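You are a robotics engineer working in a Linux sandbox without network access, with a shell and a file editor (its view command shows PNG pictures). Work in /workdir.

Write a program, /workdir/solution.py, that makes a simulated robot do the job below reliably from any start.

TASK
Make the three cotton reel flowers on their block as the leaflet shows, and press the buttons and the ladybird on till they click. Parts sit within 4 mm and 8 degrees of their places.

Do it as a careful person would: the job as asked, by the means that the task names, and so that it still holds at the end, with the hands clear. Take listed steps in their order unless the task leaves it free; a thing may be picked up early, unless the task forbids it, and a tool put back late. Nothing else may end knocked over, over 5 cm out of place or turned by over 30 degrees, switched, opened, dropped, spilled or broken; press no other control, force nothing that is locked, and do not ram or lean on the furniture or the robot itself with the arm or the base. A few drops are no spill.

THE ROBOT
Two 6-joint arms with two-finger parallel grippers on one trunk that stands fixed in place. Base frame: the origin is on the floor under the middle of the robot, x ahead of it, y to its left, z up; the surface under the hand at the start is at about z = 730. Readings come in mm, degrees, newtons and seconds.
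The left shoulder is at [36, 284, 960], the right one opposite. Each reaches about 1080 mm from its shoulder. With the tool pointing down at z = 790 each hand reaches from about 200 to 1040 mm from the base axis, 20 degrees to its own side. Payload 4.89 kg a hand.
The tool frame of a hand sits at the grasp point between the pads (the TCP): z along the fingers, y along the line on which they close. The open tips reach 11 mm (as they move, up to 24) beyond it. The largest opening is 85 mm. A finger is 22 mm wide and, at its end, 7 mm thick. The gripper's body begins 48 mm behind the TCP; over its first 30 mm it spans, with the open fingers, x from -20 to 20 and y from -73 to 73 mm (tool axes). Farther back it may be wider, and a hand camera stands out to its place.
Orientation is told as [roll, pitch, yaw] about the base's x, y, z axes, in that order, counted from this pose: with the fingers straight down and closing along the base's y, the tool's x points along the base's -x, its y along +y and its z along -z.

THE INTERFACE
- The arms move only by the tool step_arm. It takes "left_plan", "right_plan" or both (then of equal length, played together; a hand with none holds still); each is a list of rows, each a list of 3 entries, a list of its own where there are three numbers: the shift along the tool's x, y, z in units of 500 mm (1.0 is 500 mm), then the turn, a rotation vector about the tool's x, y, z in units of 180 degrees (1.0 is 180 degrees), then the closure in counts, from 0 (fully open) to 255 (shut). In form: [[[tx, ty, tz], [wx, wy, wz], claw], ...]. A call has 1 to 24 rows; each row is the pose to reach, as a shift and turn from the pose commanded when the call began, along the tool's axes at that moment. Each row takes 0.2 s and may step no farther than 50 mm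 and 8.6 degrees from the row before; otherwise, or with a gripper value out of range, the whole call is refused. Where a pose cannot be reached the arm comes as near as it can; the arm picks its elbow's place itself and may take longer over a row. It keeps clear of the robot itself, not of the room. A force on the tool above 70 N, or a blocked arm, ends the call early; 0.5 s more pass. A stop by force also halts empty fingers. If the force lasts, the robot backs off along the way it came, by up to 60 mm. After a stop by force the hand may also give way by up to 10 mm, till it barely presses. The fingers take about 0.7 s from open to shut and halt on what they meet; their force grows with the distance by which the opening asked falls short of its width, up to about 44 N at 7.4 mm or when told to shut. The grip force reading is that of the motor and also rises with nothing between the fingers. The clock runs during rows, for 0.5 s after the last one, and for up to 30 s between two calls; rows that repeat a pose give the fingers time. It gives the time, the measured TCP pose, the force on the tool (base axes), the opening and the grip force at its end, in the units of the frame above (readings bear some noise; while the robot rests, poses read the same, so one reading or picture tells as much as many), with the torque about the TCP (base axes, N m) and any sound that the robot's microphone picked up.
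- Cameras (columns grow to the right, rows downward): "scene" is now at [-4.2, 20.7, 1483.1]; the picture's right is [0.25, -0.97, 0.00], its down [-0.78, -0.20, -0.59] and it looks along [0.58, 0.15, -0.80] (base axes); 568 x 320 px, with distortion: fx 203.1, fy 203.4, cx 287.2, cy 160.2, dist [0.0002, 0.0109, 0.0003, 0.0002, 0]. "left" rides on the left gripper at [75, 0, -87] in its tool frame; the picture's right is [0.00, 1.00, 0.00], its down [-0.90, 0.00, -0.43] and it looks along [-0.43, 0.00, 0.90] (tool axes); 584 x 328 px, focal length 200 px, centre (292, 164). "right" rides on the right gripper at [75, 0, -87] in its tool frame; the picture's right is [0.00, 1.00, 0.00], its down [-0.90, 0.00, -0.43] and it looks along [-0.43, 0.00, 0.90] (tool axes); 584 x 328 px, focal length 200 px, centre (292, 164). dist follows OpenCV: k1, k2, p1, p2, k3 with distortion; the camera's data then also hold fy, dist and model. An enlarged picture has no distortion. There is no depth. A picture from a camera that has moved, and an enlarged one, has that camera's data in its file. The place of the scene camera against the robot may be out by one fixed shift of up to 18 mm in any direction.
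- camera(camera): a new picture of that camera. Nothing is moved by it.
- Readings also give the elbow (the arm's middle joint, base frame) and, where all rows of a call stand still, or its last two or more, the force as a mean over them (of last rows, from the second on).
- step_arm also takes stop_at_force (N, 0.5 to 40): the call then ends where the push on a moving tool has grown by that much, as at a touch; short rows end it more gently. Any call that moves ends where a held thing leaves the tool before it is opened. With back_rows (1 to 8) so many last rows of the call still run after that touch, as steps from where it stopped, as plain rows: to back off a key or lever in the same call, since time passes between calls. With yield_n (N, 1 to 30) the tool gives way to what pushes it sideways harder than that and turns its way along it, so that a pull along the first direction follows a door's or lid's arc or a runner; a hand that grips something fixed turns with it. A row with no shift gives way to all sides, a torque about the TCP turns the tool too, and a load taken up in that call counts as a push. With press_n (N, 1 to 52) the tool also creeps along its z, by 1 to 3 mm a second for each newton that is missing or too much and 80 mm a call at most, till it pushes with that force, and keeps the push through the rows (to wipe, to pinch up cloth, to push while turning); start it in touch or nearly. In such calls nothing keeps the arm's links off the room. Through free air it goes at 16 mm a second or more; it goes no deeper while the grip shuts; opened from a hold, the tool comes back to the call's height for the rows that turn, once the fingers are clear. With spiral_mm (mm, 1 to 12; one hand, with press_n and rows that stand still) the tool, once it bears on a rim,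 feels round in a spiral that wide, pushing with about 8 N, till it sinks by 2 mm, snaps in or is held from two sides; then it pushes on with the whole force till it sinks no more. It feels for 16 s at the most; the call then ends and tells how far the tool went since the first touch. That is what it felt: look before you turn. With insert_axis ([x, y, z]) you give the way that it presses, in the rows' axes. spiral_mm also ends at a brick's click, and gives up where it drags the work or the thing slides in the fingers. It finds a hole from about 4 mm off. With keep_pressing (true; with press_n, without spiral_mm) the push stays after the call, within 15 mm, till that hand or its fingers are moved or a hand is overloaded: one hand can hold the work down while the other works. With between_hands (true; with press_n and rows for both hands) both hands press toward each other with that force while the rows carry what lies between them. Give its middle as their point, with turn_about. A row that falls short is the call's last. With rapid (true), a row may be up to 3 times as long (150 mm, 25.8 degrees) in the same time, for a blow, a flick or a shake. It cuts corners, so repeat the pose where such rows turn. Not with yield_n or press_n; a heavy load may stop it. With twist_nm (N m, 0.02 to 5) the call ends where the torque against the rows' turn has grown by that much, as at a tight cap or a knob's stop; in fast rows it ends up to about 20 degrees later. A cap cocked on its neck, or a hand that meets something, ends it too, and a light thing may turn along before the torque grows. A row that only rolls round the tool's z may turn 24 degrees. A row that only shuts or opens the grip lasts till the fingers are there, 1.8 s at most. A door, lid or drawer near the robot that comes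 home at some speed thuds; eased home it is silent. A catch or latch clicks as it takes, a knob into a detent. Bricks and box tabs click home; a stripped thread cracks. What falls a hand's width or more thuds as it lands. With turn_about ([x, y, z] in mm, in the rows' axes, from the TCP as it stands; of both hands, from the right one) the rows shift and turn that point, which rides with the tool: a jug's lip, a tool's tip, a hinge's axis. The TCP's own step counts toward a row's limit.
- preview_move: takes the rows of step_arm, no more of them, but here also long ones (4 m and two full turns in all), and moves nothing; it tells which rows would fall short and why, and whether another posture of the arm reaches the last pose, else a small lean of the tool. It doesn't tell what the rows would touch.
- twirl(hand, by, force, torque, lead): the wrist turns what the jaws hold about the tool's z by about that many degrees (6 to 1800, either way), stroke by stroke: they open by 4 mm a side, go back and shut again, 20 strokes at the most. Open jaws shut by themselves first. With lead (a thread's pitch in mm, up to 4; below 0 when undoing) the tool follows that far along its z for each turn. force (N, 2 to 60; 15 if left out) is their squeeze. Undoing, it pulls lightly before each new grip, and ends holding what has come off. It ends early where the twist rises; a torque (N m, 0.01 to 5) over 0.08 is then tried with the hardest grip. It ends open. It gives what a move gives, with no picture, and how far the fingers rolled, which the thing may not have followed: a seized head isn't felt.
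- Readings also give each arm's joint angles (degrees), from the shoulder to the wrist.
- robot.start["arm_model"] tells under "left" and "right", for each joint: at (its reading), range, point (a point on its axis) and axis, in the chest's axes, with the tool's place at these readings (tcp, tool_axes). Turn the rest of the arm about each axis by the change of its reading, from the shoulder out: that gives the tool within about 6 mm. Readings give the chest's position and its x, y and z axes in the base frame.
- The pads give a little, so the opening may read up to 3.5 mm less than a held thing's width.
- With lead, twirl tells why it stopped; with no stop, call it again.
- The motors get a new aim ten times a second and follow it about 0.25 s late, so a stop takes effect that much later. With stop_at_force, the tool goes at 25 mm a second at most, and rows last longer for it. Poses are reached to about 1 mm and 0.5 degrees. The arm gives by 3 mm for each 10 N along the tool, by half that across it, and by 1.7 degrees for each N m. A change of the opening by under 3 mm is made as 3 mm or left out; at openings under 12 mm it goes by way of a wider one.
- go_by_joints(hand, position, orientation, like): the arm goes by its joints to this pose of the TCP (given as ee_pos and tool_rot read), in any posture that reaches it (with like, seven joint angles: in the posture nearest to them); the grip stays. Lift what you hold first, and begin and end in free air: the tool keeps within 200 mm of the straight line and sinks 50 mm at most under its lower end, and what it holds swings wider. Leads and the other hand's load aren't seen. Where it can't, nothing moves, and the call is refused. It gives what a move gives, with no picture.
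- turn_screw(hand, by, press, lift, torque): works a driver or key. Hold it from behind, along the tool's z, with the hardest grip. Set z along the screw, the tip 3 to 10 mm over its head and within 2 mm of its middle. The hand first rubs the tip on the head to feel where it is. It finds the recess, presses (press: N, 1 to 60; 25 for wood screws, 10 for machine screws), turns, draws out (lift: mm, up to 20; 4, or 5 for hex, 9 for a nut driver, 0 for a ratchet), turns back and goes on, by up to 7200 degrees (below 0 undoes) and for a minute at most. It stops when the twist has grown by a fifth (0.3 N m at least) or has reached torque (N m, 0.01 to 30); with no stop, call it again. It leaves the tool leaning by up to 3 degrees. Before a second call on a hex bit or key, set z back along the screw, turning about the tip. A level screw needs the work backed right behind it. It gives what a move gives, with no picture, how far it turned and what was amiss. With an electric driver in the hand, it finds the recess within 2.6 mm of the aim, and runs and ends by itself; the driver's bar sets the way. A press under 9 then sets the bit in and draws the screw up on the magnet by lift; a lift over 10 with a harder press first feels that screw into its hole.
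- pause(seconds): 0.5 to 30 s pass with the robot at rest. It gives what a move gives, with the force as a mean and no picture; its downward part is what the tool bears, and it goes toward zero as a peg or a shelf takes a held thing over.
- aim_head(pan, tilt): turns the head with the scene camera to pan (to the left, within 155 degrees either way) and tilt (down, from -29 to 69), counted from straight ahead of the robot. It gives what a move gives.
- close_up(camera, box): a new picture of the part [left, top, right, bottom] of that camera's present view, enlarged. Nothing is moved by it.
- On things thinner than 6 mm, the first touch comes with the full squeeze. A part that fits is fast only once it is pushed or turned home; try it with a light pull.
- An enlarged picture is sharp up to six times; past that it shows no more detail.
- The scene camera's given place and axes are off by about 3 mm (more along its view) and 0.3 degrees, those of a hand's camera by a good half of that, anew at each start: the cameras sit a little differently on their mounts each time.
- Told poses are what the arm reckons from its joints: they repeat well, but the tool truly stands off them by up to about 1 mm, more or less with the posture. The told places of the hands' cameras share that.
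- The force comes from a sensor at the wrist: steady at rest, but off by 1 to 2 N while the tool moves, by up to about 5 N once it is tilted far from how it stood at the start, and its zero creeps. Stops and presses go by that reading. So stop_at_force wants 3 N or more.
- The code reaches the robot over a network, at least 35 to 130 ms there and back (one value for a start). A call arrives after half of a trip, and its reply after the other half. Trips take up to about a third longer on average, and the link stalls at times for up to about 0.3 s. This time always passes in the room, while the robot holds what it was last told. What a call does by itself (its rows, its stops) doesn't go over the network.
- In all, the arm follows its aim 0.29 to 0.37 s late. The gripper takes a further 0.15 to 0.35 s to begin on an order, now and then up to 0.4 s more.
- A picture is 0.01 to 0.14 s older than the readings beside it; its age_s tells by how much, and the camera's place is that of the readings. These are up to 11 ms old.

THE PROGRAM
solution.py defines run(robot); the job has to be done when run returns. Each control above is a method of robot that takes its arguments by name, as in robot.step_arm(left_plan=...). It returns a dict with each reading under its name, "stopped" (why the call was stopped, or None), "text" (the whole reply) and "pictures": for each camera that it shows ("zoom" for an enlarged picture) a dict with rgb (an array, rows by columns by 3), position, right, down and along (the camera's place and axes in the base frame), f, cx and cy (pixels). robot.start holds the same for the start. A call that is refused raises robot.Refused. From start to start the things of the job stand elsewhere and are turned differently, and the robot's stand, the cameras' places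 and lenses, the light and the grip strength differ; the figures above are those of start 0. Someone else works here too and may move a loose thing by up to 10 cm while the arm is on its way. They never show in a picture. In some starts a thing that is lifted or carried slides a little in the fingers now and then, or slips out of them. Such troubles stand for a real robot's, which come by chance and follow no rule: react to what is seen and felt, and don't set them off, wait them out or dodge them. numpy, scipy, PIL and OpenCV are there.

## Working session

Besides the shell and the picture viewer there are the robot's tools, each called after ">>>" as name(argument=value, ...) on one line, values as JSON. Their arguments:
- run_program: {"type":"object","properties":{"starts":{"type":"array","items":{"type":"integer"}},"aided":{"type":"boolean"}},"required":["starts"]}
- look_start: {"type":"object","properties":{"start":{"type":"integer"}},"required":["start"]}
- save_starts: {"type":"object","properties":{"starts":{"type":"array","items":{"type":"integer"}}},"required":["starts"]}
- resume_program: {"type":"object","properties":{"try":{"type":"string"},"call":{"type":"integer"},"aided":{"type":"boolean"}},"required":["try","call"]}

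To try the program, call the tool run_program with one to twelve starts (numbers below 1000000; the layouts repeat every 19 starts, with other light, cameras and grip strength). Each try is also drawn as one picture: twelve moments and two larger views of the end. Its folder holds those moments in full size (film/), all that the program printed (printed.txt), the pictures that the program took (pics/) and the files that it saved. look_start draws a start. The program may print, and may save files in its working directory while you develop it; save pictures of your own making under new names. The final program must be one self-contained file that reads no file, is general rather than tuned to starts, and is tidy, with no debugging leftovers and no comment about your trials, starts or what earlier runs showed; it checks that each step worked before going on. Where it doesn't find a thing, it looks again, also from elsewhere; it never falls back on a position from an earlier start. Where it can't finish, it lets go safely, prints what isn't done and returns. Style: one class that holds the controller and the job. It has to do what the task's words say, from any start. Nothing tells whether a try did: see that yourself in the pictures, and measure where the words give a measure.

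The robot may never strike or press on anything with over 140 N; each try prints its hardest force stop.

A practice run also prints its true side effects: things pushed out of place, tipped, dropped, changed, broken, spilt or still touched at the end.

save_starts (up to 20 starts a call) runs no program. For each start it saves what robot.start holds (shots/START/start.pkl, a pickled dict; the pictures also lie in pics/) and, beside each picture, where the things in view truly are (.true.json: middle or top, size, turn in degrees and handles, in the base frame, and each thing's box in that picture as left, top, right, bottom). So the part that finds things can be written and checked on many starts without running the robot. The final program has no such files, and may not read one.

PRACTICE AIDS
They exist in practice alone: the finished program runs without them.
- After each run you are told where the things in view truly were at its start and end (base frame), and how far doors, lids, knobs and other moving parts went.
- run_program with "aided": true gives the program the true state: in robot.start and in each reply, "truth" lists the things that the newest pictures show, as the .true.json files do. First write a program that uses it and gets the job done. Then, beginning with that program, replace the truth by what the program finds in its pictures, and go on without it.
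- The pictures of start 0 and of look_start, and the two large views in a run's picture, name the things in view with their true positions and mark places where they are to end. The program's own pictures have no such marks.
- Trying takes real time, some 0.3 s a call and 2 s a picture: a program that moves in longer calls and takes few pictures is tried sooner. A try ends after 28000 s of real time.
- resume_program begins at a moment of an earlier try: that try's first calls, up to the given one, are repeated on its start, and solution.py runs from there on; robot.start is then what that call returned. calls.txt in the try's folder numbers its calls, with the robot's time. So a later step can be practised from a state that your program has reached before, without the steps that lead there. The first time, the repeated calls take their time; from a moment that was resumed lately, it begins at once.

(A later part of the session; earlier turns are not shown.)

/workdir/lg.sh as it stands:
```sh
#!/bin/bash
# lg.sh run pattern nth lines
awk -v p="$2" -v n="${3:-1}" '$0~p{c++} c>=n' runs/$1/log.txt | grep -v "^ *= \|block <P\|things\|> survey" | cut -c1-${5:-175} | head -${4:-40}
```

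```bash
cd /workdir && ./lg.sh 020_start3 "^> fit pink flower" 2 300 | grep "refine\|pick\|find_block\|#[0-9]* {\|^>\|!! M" | cut -c1-140 | head -50
```

```text
> fit pink flower #512 right
      ~ refine flower [155, 156, 157] by [ 0. -0. -0.] [-0.  0. -0.] share 0.96 err [ 0.5 -0.4 -0.1] tilt 0.0/0 yaw -0.5
  > pick pink flower <T [434.5 147.6 760. ] t0.0 y34.1> #527 right
    ~ refine flower [162] by [-0. -0.  0.] [-0.  0. -0.] share 0.93 err [ 0.5 -0.4 -0.1] tilt 0.0/0 yaw -0.5
      - find_block [2] = True
        ~ refine stem [164, 166] by [2.5 1.1 0.2] [-0.4 -0.  -0. ] share 0.02 err [-39.2 -12.2 -12.2] tilt 0.4/0 yaw 0.0
      - find_block [2] = True
        ~ refine stem [168, 170] by [ 3.8  1.7 -0.1] [-0.9 -0.2 -0. ] share 0.01 err [-37.8 -11.7 -12.4] tilt 0.9/0 yaw 0.0
      - find_block [2] = True
        ~ refine stem [172, 174] by [ 4.1  0.7 -0.1] [-1.  -0.1 -0. ] share 0.02 err [-37.4 -12.6 -12.4] tilt 1.0/0 yaw 0.0
> recover #559 right
    #568 {'stop_at_force': 5.0} [405.2, 199.3, 758.7] F [0.7, 0.1, 0.3] op 14.8 stopped in row 10 (right hand): the force on the tool change
> check short stem #577 right
      ~ refine stem [179, 180] by [ 0.2 -0.1 -0.6] [-0.1 -0.   0. ] share 0.43 err [ 0.8 -0.4  0.1] tilt 0.1/0 yaw 0.0
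> fit pink flower #583 right
      ~ refine flower [181, 182, 183] by [ 0. -0. -0.] [ 0.  0. -0.] share 0.96 err [ 0.5  0.2 -0.4] tilt 0.0/0 yaw 0.4
  > pick pink flower <T [405.5 199.2 759.6] t0.0 y51.5> #598 right
    ~ refine flower [188] by [ 0.2 -0.   0. ] [-0.  0.  0.] share 0.93 err [ 0.7  0.2 -0.4] tilt 0.0/0 yaw 0.4
      - find_block [2] = True
        ~ refine stem [190, 192] by [-0.2  0.5 -1. ] [-0.2 -0.1  0. ] share 0.40 err [ 0.9 -0.4 -0.4] tilt 0.2/0 yaw 0.0
      ~ refine flower [193] by [ 0.  0. -0.] [ 0.  -0.  -0.1] share 0.61 err [ 0.4  0.3 -0.2] tilt 0.2/0 yaw -0.1
      ~ refine flower [193] by [ 0.3  0.2 -0.5] [-0.1  0.  -0.1] share 0.60 err [ 0.7  0.5 -0.8] tilt 0.3/0 yaw 0.0
> check pink flower #625 right
      ~ refine flower [194, 195] by [ 0.1 -0.1 -1.3] [ 0.1 -0.4 -0.9] share 0.92 err [ 0.3  0.  -0.7] tilt 0.4/0 yaw 0.5
      ~ refine flower [194, 195] by [ 0.1 -0.1 -1.3] [ 0.1 -0.4 19.1] share 0.92 err [ 0.3  0.  -0.7] tilt 0.4/0 yaw 0.5
      ~ refine flower [194, 195] by [2.2 1.2 3.2] [ -0.    0.1 -10.1] share 0.18 err [2.4 1.3 3.8] tilt 0.1/0 yaw 11.4
> fit purple flower #631 right
      ~ refine flower [196, 197, 198] by [0. 0. 0.] [-0.  0. -0.] share 0.98 err [ 0.3 -0.  -0.5] tilt 0.0/0 yaw -0.5
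  > pick purple flower <T [449.3 -76.  767.6] t0.0 y23.3> #646 right
    ~ refine flower [203] by [-0.  -0.1 -0. ] [0. 0. 0.] share 0.96 err [ 0.3 -0.1 -0.5] tilt 0.0/0 yaw -0.5
      - find_block [2] = True
        ~ refine stem [205, 207] by [ 0.4 -2.4 -0.9] [-0.3 -1.5 -0. ] share 0.62 err [ 0.2 -0.3 -0.7] tilt 1.6/2 yaw 0.0
      ~ refine flower [208] by [ 0.3 -0.  -0. ] [0.1 0.  0.1] share 0.68 err [ 0.7  0.1 -0.8] tilt 0.3/0 yaw 0.4
      ~ refine flower [208] by [ 0.6  0.3 -0.8] [-0.   0.   0.2] share 0.70 err [ 1.   0.5 -1.6] tilt 0.3/0 yaw 0.5
> check purple flower #671 right
      ~ refine flower [209, 210] by [ 0.2  0.  -1. ] [ 0.2 -0.   0.6] share 0.93 err [ 1.1  0.1 -0.3] tilt 0.2/0 yaw -0.2
      ~ refine flower [209, 210] by [ 0.2  0.  -1. ] [ 0.2  0.  15.6] share 0.93 err [ 1.1  0.1 -0.3] tilt 0.2/0 yaw -0.2
      ~ refine flower [209, 210] by [ 0.2  0.  -1. ] [  0.2  -0.  -14.4] share 0.93 err [ 1.1  0.1 -0.3] tilt 0.2/0 yaw -0.2
> fit orange flower #677 right
      ~ refine flower [211, 212, 213] by [-0.  0.  0.] [ 0.  0. -0.] share 0.95 err [ 0.5  0.8 -0.4] tilt 0.0/0 yaw -0.6
  > pick orange flower <T [561.5 -33.2 767.7] t0.0 y28.0> #692 right
    ~ refine flower [218] by [-0.2  0.1 -0. ] [-0.   0.   0.1] share 0.96 err [ 0.3  0.9 -0.4] tilt 0.0/0 yaw -0.4
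      - find_block [2] = True
        ~ refine stem [220, 222] by [ 0.1  0.3 -0.7] [-0.4  0.1  0. ] share 0.52 err [ 0.6 -0.3  0.5] tilt 0.4/0 yaw 0.0
      ~ refine flower [223] by [ 0.3 -0.3 -0. ] [ 0.  -0.   0.3] share 0.53 err [ 0.9  1.3 -0. ] tilt 0.1/0 yaw 0.0
      ~ refine flower [223] by [ 0.8  0.  -0.9] [ 0.1 -0.  -0. ] share 0.58 err [ 1.4  1.6 -0.9] tilt 0.0/0 yaw -0.3
> check orange flower #722 right
      ~ refine flower [224, 225] by [-0.7  0.5 -0.5] [-0.1  0.3 -0.8] share 0.84 err [0.9 1.9 0.2] tilt 0.3/0 yaw -0.1
      ~ refine flower [224, 225] by [-0.7  0.5 -0.5] [-0.2  0.3 16.3] share 0.85 err [0.9 1.9 0.2] tilt 0.3/0 yaw -0.1
      ~ refine flower [224, 225] by [-0.7  0.5 -0.5] [ -0.1   0.3 -18. ] share 0.84 err [0.9 1.9 0.2] tilt 0.3/0 yaw -0.1
```

```bash
cd /workdir && python3 dv.py 020_start3 163 164 166 189 190 192; ./lg.sh 020_start3 "^> fit button on the pink" 1 900 | grep "refine\|pick\|#[0-9]* {\|^>\|!! \|set_down" | grep -v "refine flower.*\(-1[0-9]\|1[0-9]\)\.[0-9]\] share" | cut -c1-150 | head -75
```

```text
> fit button on the pink flower #730 left
  > pick button on the pink flower <T [ 424.3 -198.   756.8] t38.6 y-89.5> #747 right
    ~ refine button [233] by [-0.  0.  0.] [0. 0. 0.] share 0.95 err [ 0.2  0.1 -0.4] tilt 38.6/40 yaw 0.0
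      #756 {} [439.7, -139.1, 861.8] F [-1.7, 1.1, 0.2] op 0.0 stopped in row 9 (right hand): the held thing left the tool; the commanded pose is now 
> recover #756 right
> fit button on the pink flower #764 right
      ~ refine button [238, 239, 240] by [ 0.   0.1 -0. ] [ 0.  -0.  18.2] share 0.93 err [ 0.6 -0.   0.3] tilt 0.0/0 yaw 0.0
  > pick button on the pink flower <T [633.6 -58.  764.1] t0.0 y19.3> #779 right
    ~ refine button [245] by [0.1 0.  0. ] [-0. -0.  0.] share 0.99 err [ 0.6 -0.   0.3] tilt 0.0/0 yaw 0.0
        ~ refine flower [247, 249] by [ 0.2  0.2 -0.8] [-0.1 -0.2 -0.8] share 0.94 err [ 0.4  0.2 -0.1] tilt 0.2/0 yaw 0.5
        ~ refine flower [247, 249] by [0.2 0.1 0. ] [-0.1  0.   8.3] share 0.18 err [0.5 0.2 0.7] tilt 0.1/0 yaw 29.6
      ~ refine button [250] by [ 0.5 -0.4 -0.1] [-0.   0.1 -0. ] share 0.77 err [ 0.8 -0.2  0.2] tilt 0.1/0 yaw 0.0
      ~ refine button [250] by [ 0.5 -0.3 -0.3] [ 0.1 -0.7  0. ] share 0.77 err [ 0.8 -0.1 -0.1] tilt 0.7/0 yaw 0.0
      #806 {'stop_at_force': 5} [577.2, 123.4, 876.5] F [0.8, -0.5, 1.6] op 21.7 stopped in row 2 (right hand): the force on the tool changed by as mu
    #807 {'press_n': 10} [577.1, 123.7, 874.9] F [-0.2, -1.4, 10.4] op 21.7  ['heard: snap']
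> check button on the pink flower #809 right
      ~ refine button [251, 252] by [ 0.3  0.3 -0.1] [0.1 0.  0. ] share 0.81 err [ 0.5 -0.6 -0.2] tilt 0.1/0 yaw 0.0
      ~ refine flower [251, 252] by [ 0.5  0.1 -0.8] [ 0.1 -0.4 -0.9] share 0.74 err [ 0.7  0.2 -0.1] tilt 0.4/0 yaw 0.4
> fit button on the purple flower #815 right
      ~ refine button [253, 254, 255] by [-0.  -0.1 -0. ] [-0.  -0.  -6.9] share 0.90 err [ 0.5 -0.2  0.2] tilt 0.0/0 yaw 0.0
  > pick button on the purple flower <T [451.5  11.8 764. ] t0.0 y40.2> #830 right
    ~ refine button [260] by [0.1 0.  0. ] [ 0. -0.  0.] share 0.99 err [ 0.6 -0.2  0.2] tilt 0.0/0 yaw 0.0
        ~ refine flower [262, 264] by [-0.1  0.7 -1. ] [-0.1  0.3  0.3] share 0.95 err [ 1.2 -0.4 -0.4] tilt 0.3/0 yaw -0.2
      !! SLID button on the purple flower tool frame [ 0.6  0.4 -3.3] tilt 0 0 pic 265
      ~ refine button [265] by [ 0.3 -0.2  0. ] [ 0.1 -0.1  0. ] share 0.47 err [ 1.  -0.1 -3.3] tilt 0.1/0 yaw 0.0
      ~ refine button [265] by [0.9 0.6 1.3] [ 2.3 -1.7  0. ] share 0.82 err [ 1.6  0.6 -2. ] tilt 2.8/0 yaw 0.0
> recover #849 right
  > set_down [7] #849 right
    #854 {'stop_at_force': 5.0} [404.4, 251.9, 755.1] F [0.1, -1.1, 2.0] op 21.7 stopped in row 9 (right hand): the force on the tool changed by as mu
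> fit button on the purple flower #863 right
      ~ refine button [270, 271, 272] by [0. 0. 0.] [ 0.  -0.   5.9] share 0.94 err [0.7 0.  0.5] tilt 0.0/0 yaw 0.0
  > pick button on the purple flower <T [403.7 251.  756.3] t0.0 y57.1> #879 right
    ~ refine button [277] by [ 0.1 -0.2 -0. ] [-0.  0. -0.] share 0.98 err [ 0.8 -0.1  0.5] tilt 0.0/0 yaw 0.0
        ~ refine flower [279, 281] by [ 4.7  0.8 -0.3] [-0. -0.  7.] share 0.07 err [-36.4 -13.1   0.3] tilt 0.0/0 yaw 6.4
        ~ refine flower [279, 281] by [5.1 1.6 0.5] [ 0.2  0.  -0.5] share 0.03 err [-36.  -12.3   1.1] tilt 0.2/0 yaw -16.1
        ~ refine flower [279, 281] by [ 3.3 -1.5 -0.2] [-0.   0.1 -2.8] share 0.05 err [-37.8 -15.3   0.5] tilt 0.1/0 yaw 11.6
        ~ refine flower [283, 285] by [4.6 1.7 0.1] [0.1 0.1 4.8] share 0.06 err [-36.7 -11.9   0.8] tilt 0.1/0 yaw 4.1
        ~ refine flower [283, 285] by [6.1 1.5 0.6] [0.3 0.1 2.1] share 0.04 err [-35.2 -12.1   1.3] tilt 0.3/0 yaw -13.6
        ~ refine flower [283, 285] by [ 3.7 -1.2 -0.1] [ 0.  -0.1 -2.7] share 0.06 err [-37.5 -14.8   0.6] tilt 0.1/0 yaw 11.6
        ~ refine flower [287, 289] by [4.2 1.4 0.3] [0.1 0.1 4.6] share 0.07 err [-36.9 -12.5   0.9] tilt 0.2/0 yaw 4.0
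        ~ refine flower [287, 289] by [6.6 1.5 0.6] [0.2 0.1 2.3] share 0.04 err [-34.6 -12.4   1.2] tilt 0.2/0 yaw -13.4
        ~ refine flower [287, 289] by [ 3.3 -1.7 -0.3] [-0.1 -0.  -1.5] share 0.05 err [-37.8 -15.6   0.3] tilt 0.1/0 yaw 12.8
> recover #911 right
  > set_down [7] #911 right
    #916 {'stop_at_force': 5.0} [405.0, 96.2, 755.9] F [-0.2, -0.6, 1.2] op 22.0 stopped in row 9 (right hand): the force on the tool changed by as mu
> check purple flower #924 right
      ~ refine flower [294, 295] by [ 0.1 -0.2 -0.7] [ 0.2 -0.   0.5] share 0.93 err [ 0.9 -0.6 -0. ] tilt 0.2/0 yaw -0.2
> fit button on the purple flower #930 right
      ~ refine button [296, 297, 298] by [ 0. -0.  0.] [-0.  -0.   8.2] share 0.97 err [ 0.5 -0.4  0.7] tilt 0.0/0 yaw 0.0
  > pick button on the purple flower <T [404.5  95.6 756.5] t0.0 y46.0> #945 right
    ~ refine button [303] by [-0.  0.  0.] [ 0.  0. -0.] share 0.00 err [-86.5  41.6   0.7] tilt 0.0/0 yaw 0.0
> recover #949 right
> fit button on the purple flower #957 right
      ~ refine button [308, 309, 310] by [ 0. -0.  0.] [-0.  -0.  -7.3] share 0.95 err [0.4 0.  0.5] tilt 0.0/0 yaw 0.0
  > pick button on the purple flower <T [491.4  54.  756.3] t0.0 y73.4> #972 right
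    ~ refine button [315] by [-0.1  0.   0. ] [0. 0. 0.] share 1.00 err [0.3 0.1 0.5] tilt 0.0/0 yaw 0.0
        ~ refine flower [317, 319] by [-0.1  0.5 -0.7] [ 0.1 -0.3  0.5] share 0.91 err [ 0.8 -0.5 -0. ] tilt 0.3/0 yaw -0.2
      ~ refine button [320] by [-0.3 -0.3 -0.1] [-0.2 -0.1  0. ] share 0.38 err [-0.4 -0.1  1.2] tilt 0.3/0 yaw 0.0
      ~ refine button [320] by [-0.2 -0.4 -1. ] [-0.8 -0.2  0. ] share 0.63 err [-0.2 -0.2  0.3] tilt 0.9/0 yaw 0.0
> recover #991 right
  > set_down [7] #991 right
    #997 {'stop_at_force': 5.0} [403.8, 251.1, 757.9] F [0.7, -0.3, 1.2] op 21.7 stopped in row 8 (right hand): the force on the tool changed by as mu
> fit button on the purple flower #1006 right
      ~ refine button [325, 326, 327] by [ 0.  0. -0.] [ 0.  -0.   8.4] share 0.95 err [0.7 0.1 0.6] tilt 0.0/0 yaw 0.0
  > pick button on the purple flower <T [404.7 252.1 756.4] t0.0 y25.2> #1022 right
    ~ refine button [332] by [0. 0. 0.] [-0. -0. -0.] share 1.00 err [0.7 0.1 0.6] tilt 0.0/0 yaw 0.0
        ~ refine flower [334, 336] by [-0.2  0.8 -0.9] [-0.   0.3  0.4] share 0.95 err [ 1.  -0.6 -0.2] tilt 0.3/0 yaw -0.2
      ~ refine button [337] by [0.3 0.2 0.1] [ 0.  -0.2 -0. ] share 0.76 err [ 0.8 -0.5 -1.2] tilt 0.4/0 yaw 0.0
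      ~ refine button [337] by [0.2 0.3 0.3] [ 0.2 -1.7 -0. ] share 0.80 err [ 0.7 -0.4 -1. ] tilt 1.9/0 yaw 0.0
      #1047 {'stop_at_force': 5} [556.7, 202.9, 930.7] F [0.3, -0.1, 1.1] op 21.7 stopped in row 2 (right hand): the force on the tool changed by as m
    #1048 {'press_n': 10} [557.3, 203.5, 929.9] F [0.0, -0.2, 9.3] op 21.7  []
    #1049 {'press_n': 18} [557.3, 203.4, 928.9] F [-0.1, -0.6, 17.4] op 21.7  ['heard: snap']
> check button on the purple flower #1051 right
      ~ refine button [338, 339] by [-0.1  0.8 -0.2] [-0.2  0.  -0. ] share 0.76 err [ 0.  -0.6 -0.3] tilt 0.2/0 yaw 0.0
      ~ refine flower [338, 339] by [-0.1  1.  -0.5] [ 0.5 -0.1  0.4] share 0.73 err [ 0.1 -0.4  0.2] tilt 0.5/0 yaw -0.2
```

View /workdir/pics/m.png

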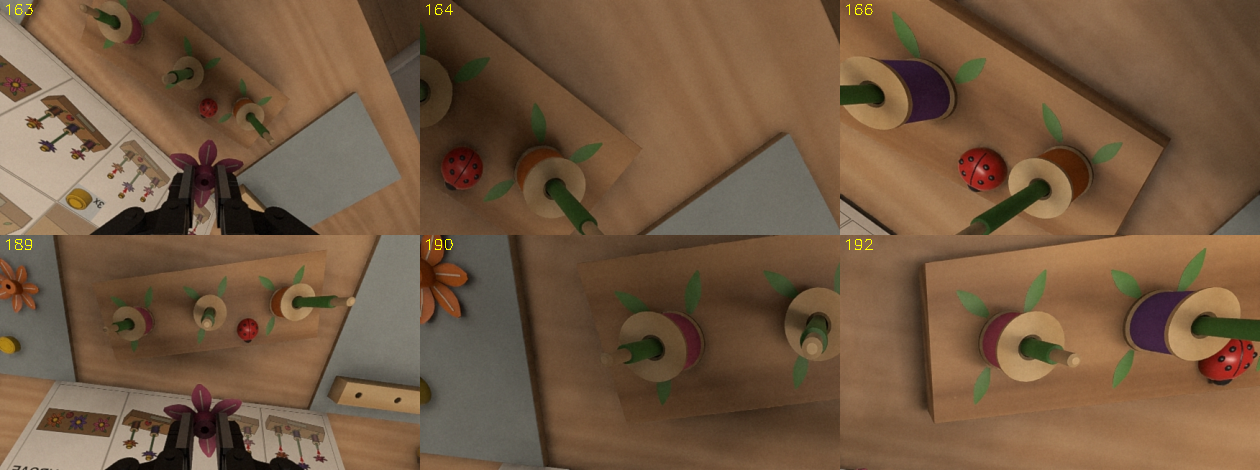

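```bash
cd /workdir && ls && wc -l src/*.py && cat build.sh && cat lg.sh
```

```text
__pycache__
all_truth.txt
build.sh
cal.py
cal0.pkl
cal2.py
cal3.py
dev0.py
dev1.py
dv.py
fit_button.pkl
fit_cotton.pkl
fit_orange tin.pkl
fit_tin.pkl
g2.py
geo.py
lg.sh
main.py
mont.py
o1.txt
o2.txt
pics
runs
shots
solution.py
src
src_v1
start0
t_col.py
t_fit.py
t_grip.py
t_leaf.py
t_or.py
t_plan.py
t_shape.py
t_sur.py
vlib.py
   252 src/a_geo.py
   392 src/b_vis.py
   807 src/c_job.py
    70 src/collect.py
   160 src/core0.py
   107 src/hook.py
    36 src/t1.py
   166 src/vis0.py
    86 src/vis1.py
    82 src/vis2.py
  2158 total
#!/bin/bash
cd /workdir; cat src/a_geo.py src/b_vis.py src/c_job.py > main.py
if [ "$1" = final ]; then cp main.py solution.py; else cat main.py src/hook.py > solution.py; fi
python3 -m py_compile solution.py && wc -l solution.py
#!/bin/bash
# lg.sh run pattern nth lines
awk -v p="$2" -v n="${3:-1}" '$0~p{c++} c>=n' runs/$1/log.txt | grep -v "^ *= \|block <P\|things\|> survey" | cut -c1-${5:-175} | head -${4:-40}
```

```bash
cd /workdir && cat src/a_geo.py
```

```text
"""Builds the three cotton reel flowers on their block, in the order of the leaflet.

Lengths are in mm and angles in degrees. A pose is a 4 x 4 matrix in the base frame. A part's frame has its
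origin in the middle of its underside and z along its axis; the block's frame lies in the middle of its top.
"""
import itertools
from types import SimpleNamespace as Record

import cv2
import numpy as np
from scipy import ndimage
from scipy.optimize import least_squares
from scipy.spatial.transform import Rotation

# The robot.
SIDES = {"left": 1.0, "right": -1.0}
WIDE = 85.0
UP = np.array([0.0, 0.0, 1.0])
DOWN = np.diag([-1.0, 1.0, -1.0, 1.0])
CAMERA_PLACE = np.array([75.0, 0.0, -87.3])
CAMERA_TILT = -25.463

# Where a thing lies in the tool's frame while it is looked at, with an empty and with a full hand.
AROUND = np.array([(65, 80, 70), (-20, 0, 70), (65, -80, 70)], float)
PAST = np.array([(55, 75, 70), (55, -75, 70)], float)

# The kit.
BLOCK_HEIGHT, BOARD_HEIGHT, RACK_HEIGHT = 36.0, 8.0, 34.0
HOLE_DEPTH, PIN_LENGTH, HUB_HEIGHT = 24.0, 19.0, 12.0
PEG = (41.0, -24.0)
CLICKING = ("button", "ladybird")
FLOWERS = ((-82.0, "short", 114.0, "pink", 6), (0.0, "long", 169.0, "purple", 8), (82.0, "medium", 141.0, "orange", 7))
LEAVES = np.array([(f[0] + x, y, 0) for f in FLOWERS for x, y in ((-17.6, 21.1), (15.7, 22.8), (-13.4, -23.8))])
LEAFLET = np.array([(0, -210, 0), (0, 210, 0), (135, 210, 265), (135, -210, 265)], float)
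TABLE_TOP = np.array([(x, y, 10) for x in (-350, 240) for y in (-520, 650)], float)
FAR_WALL, LEFT_WALL = 206.0, 595.0
BOARD = np.array([(x, y, BOARD_HEIGHT) for x, y in ((-140, -100), (-140, 100), (140, 100), (140, -100))])

# Colours are points (log red/green, log blue/green); each hue is a range of directions and a least distance.
WOOD = np.array([0.23, -0.29])
HUES = {"purple": (38, 85, 0.35), "pink": (5, 38, 0.4), "red": (-25, 3, 0.7), "orange": (-66, -35, 0.72),
        "yellow": (-97, -68, 0.6), "green": (-160, -100, 0.2)}
OWN, TIMBER, DARK, UNSEEN = 1, 2, 3, 9


# ---------------------------------------------------------------- geometry

def norm(vector):
    return np.linalg.norm(vector, axis=-1)


def unit(vector):
    return vector / np.maximum(norm(vector), 1e-9)[..., None]


def shift(x=0.0, y=0.0, z=0.0):
    pose = np.eye(4)
    pose[:3, 3] = x, y, z
    return pose


def turn(x=0.0, y=0.0, z=0.0):
    pose = np.eye(4)
    pose[:3, :3] = Rotation.from_rotvec([x, y, z], degrees=True).as_matrix()
    return pose


def carry(pose, points):
    return np.asarray(points, float) @ pose[:3, :3].T + pose[:3, 3]


def inverse(pose):
    return np.linalg.inv(pose)


def wrap(angle, period=360.0):
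    return (angle + period / 2) % period - period / 2


def rotvec(pose):
    return Rotation.from_matrix(pose[:3, :3]).as_rotvec(degrees=True)


def tilt_to(axis):
    """The level rotation vector that tips the vertical over to an axis."""
    return unit(np.cross(UP, axis + 1e-7)) * np.degrees(np.arccos(np.clip(axis[2], -1, 1)))


def split(pose):
    """An orientation as a level tilt that follows a yaw."""
    tilt = tilt_to(pose[:3, 2])
    rest = turn(*-tilt) @ pose
    return tilt, np.degrees(np.arctan2(rest[1, 0], rest[0, 0]))


def upright(pose):
    return shift(*pose[:3, 3]) @ turn(z=split(pose)[1])


def tool(point, yaw, lean=0.0):
    """A tool pose that points down; a lean takes the wrist toward the yaw's direction and raises the camera."""
    return shift(*point) @ turn(z=yaw) @ turn(y=lean) @ DOWN


def ranked(options):
    """The items of (cost, item) pairs that have a finite cost, cheapest first."""
    return sorted((option for option in options if np.isfinite(option[0])), key=lambda option: option[0])


def fingertip(opening):
    """How far the fingertips reach beyond the TCP."""
    return np.sqrt(57.15 ** 2 - (opening / 2 - 6) ** 2) - 32.85


def hand_spheres(opening):
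    """The gripper with its camera as rows of x, y, z, radius in the tool's frame."""
    tip, face = fingertip(opening), opening / 2
    finger = [(x, face + y, tip, 0.7) for x in (-11, 0, 11) for y in (0, 7)]
    finger += [(x, face + 3.5, tip - z, 4.5) for x in (-7.5, 0, 7.5) for z in (4, 12, 22, 32)]
    finger += [(x, face + y, tip - z, r) for x in (-5, 5) for y, z, r in ((8, 19, 9), (12, 33, 12))]
    finger += [(x, face + y, tip - z, 15) for x in (-8, 8) for y, z in ((20, 50), (4, 52))]
    finger += [(x, y, z, 18) for x in (-6, 6) for y, z in ((face / 2 + 40, tip - 72), (56, -78), (22, -64))]
    spheres = [(x, side * y, z, r) for x, y, z, r in finger for side in (-1, 1)]
    spheres += [(0, 0, -63, 18)] + [(0, 0, z, 43) for z in (-106, -130, -160, -190)]
    spheres += [(80, 0, -98, 23), (55, 0, -100, 15)] + [(-41, 0, z, 23) for z in (-88, -104)]
    return np.array(spheres, float)


def prism(pose, top, radius=0.0, half_x=0.0, half_y=0.0):
    """An obstacle that rises from the floor: a rectangle, grown by a radius."""
    yaw = np.arctan2(pose[1, 0], pose[0, 0])
    return [pose[0, 3], pose[1, 3], np.cos(yaw), np.sin(yaw), half_x, half_y, radius, top]


def gaps(points, prisms):
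    """The distance from each point to the nearest prism."""
    x, y, cos, sin, half_x, half_y, radius, top = np.transpose(prisms)
    dx, dy = points[:, :1] - x, points[:, 1:2] - y
    aside = np.hypot(np.maximum(abs(dx * cos + dy * sin) - half_x, 0), np.maximum(abs(dy * cos - dx * sin) - half_y, 0))
    return np.hypot(np.maximum(aside - radius, 0), np.maximum(points[:, 2:] - top, 0)).min(1)


MOUNT = shift(*CAMERA_PLACE) @ turn(y=CAMERA_TILT) @ turn(z=90)


# ---------------------------------------------------------------- the parts

def solid(points, label=OWN, plane=None):
    """A convex piece of a part; one with a plane is hidden by the main body from behind that plane."""
    return Record(points=np.array(points, float), label=label, plane=plane)


def lathe(profile, count=32):
    angles = np.linspace(0, 2 * np.pi, count, endpoint=False)
    return np.array([(r * np.cos(a), r * np.sin(a), z) for r, z in profile for a in angles])


def facing(z, sign):
    return np.array([0, 0, sign, -sign * z], float)


def bore(radius, z, sign):
    return solid(lathe([(radius, z)], 20), DARK, facing(z, sign))


def ball(centre, radius):
    return lathe([(radius * np.cos(a), radius * np.sin(a)) for a in np.radians(np.arange(-75, 76, 25))], 12) + centre


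def hold(width, height, depth, lean=0.0, side=0.0, cost=0.0):
    """A grip in the part's frame that puts its axis, at a height, so deep behind the fingertips."""
    pose = tool((0, 0, height), 0, lean) @ shift(x=-side, z=depth - fingertip(width))
    return Record(pose=pose, width=width, lean=lean, cost=cost)


def side_holds(width, height, leans, depths):
    """Grips with the corners of the fingers, for a part that lies on its side or back."""
    return [hold(width, height, depth, sign * lean, side, 3 + 6 / (1 + depth) + abs(side) / 5)
            for lean in leans for sign in (1, -1) for depth in depths for side in (-5, 0, 5)]


def button_shape():
    solids = [solid(lathe([(11, 0), (11, 8.9), (9.7, 10.4)])), bore(2.7, 0, -1)]
    return Record(kind="button", colour="yellow", solids=solids, radius=11, height=10.5, period=0, spacing=1.0,
                  area=490, breadth=22, standoff=35, in_view=0.72, holds=[hold(22, 5, 3), hold(22, 5, 1, cost=3)],
                  turning=side_holds(22, 5, range(18, 140, 8), (0, 2, 5)))


def ladybird_shape():
    profile = np.array([(12.2, 0), (12.3, 6.1), (11, 8.9), (9.05, 11.9), (4.8, 14.35)])
    head = ball((0, -10.6, 4.8), 4.6)
    head = head[norm(head[:, :2]) > np.interp(head[:, 2], profile[:, 1], profile[:, 0]) - 0.6]
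    solids = [solid(lathe(profile)), solid(head, DARK, np.array([0, -0.95, 0.3, -13])), bore(2.7, 0, -1)]
    for x, y, z in ((4.9, -3.6, 13.6), (8.8, 1.6, 12.3), (4.4, 6.4, 12.95)):
        for spot in np.array([(x, y, z), (-x, y, z)]):
            normal = unit(spot + UP)
            solids.append(solid(ball(spot, 1.45), DARK, np.r_[normal, -normal @ spot]))
    return Record(kind="ladybird", colour="red", solids=solids, radius=12.5, height=14.5, period=360, spacing=1.0,
                  area=470, breadth=25, standoff=35, in_view=0.78, holds=[hold(25, 5, 3), hold(25, 5, 1.5, cost=3)],
                  turning=side_holds(25, 4, range(18, 140, 8), (0, 2, 5)))


def flower_shape(colour, count):
    widths = np.array([0.6, 0.92, 1, 0.75, 0.21]) * {6: 6.8, 7: 6.2, 8: 5.8}[count]
    petal = [(r, side * w, z) for r, w, z in zip((8, 13, 18, 24, 29), widths, (1.5, 1.4, 1.9, 3.2, 5.2)) for side in (-1, 1)]
    solids = [solid(carry(turn(z=360 * k / count), petal)) for k in range(count)]
    solids += [solid(lathe([(8.1, 0), (8.1, HUB_HEIGHT)], 20)), bore(2.8, HUB_HEIGHT, 1), bore(2.8, 0, -1)]
    return Record(kind="flower", colour=colour, solids=solids, radius=29, height=HUB_HEIGHT, period=360 / count,
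                  spacing=1.5, area=1200, breadth=49, standoff=35, in_view=0.56,
                  holds=[hold(16, 9, 3.2), hold(16, 9, 2, 12, cost=4), hold(16, 9, 2, -12, cost=4)],
                  turning=side_holds(56, 5, range(108, 140, 6), (2, 4)))


def reel_shape(colour):
    solids = [solid(lathe([(14.6, 4), (14.6, 36)])),
              solid(lathe([(16, 36), (16, 40)]), TIMBER, facing(36, 1)), bore(4.4, 38.3, 1),
              solid(lathe([(16, 0), (16, 4)]), TIMBER, facing(4, -1)), bore(4.4, 1.7, -1)]
    holds = [hold(31, 27, depth, lean, cost=abs(lean - 58) / 6 + (13 - depth) / 4) for lean in (52, 58, 66) for depth in (13, 8)]
    return Record(kind="reel", colour=colour, solids=solids, radius=16, height=40, period=0, spacing=1.3,
                  area=600, breadth=28, standoff=50, in_view=0.9, holds=holds, turning=side_holds(31, 20, (45, 55), (8,)))


def stem_shape(length):
    shoulder = length - PIN_LENGTH
    solids = [solid(lathe([(4, 0), (4, shoulder)], 20)),
              solid(lathe([(2.5, shoulder), (2.5, length - 1.5), (1.5, length)], 20), TIMBER, facing(shoulder, 1))]
    holds = [hold(8, length - 36, 18)] + side_holds(8, length - 45, (56, 64, 72), (0, 1.5))
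    return Record(kind="stem", colour="green", solids=solids, radius=4, height=length, period=0, spacing=1.2,
                  standoff=70, in_view=0.6, holds=holds, turning=[])


def leaflet_steps():
    """The parts in the order of fitting: each with its seat on the block, how far above the seat it
    starts to engage, and the part that shows where that is."""
    def part(name, shape, seat, entry, guide=None):
        return Record(name=name, shape=shape, seat=seat, entry=entry, guide=guide, placed=False, done=False,
                      loose=shape.kind in CLICKING, tries=0, regrips=0, tried=[])
    columns = []
    for x, size, length, colour, petals in FLOWERS:
        tip = length - HOLE_DEPTH
        stem = part(f"{size} stem", stem_shape(length), shift(x, 0, -HOLE_DEPTH), HOLE_DEPTH)
        reel = part(f"{colour} reel", reel_shape(colour), shift(x), tip, stem)
        flower = part(f"{colour} flower", flower_shape(colour, petals), shift(x, 0, tip - PIN_LENGTH), PIN_LENGTH, stem)
        stub = PIN_LENGTH - HUB_HEIGHT
        button = part(f"button on the {colour} flower", button_shape(), shift(x, 0, tip - stub), stub, flower)
        columns.append((stem, reel, flower, button))
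    return [part("ladybird", ladybird_shape(), shift(*PEG), 6.0)] + [part for step in zip(*columns) for part in step]


def middle_of(shape, pose):
    return carry(pose, (0, 0, shape.height / 2))
```

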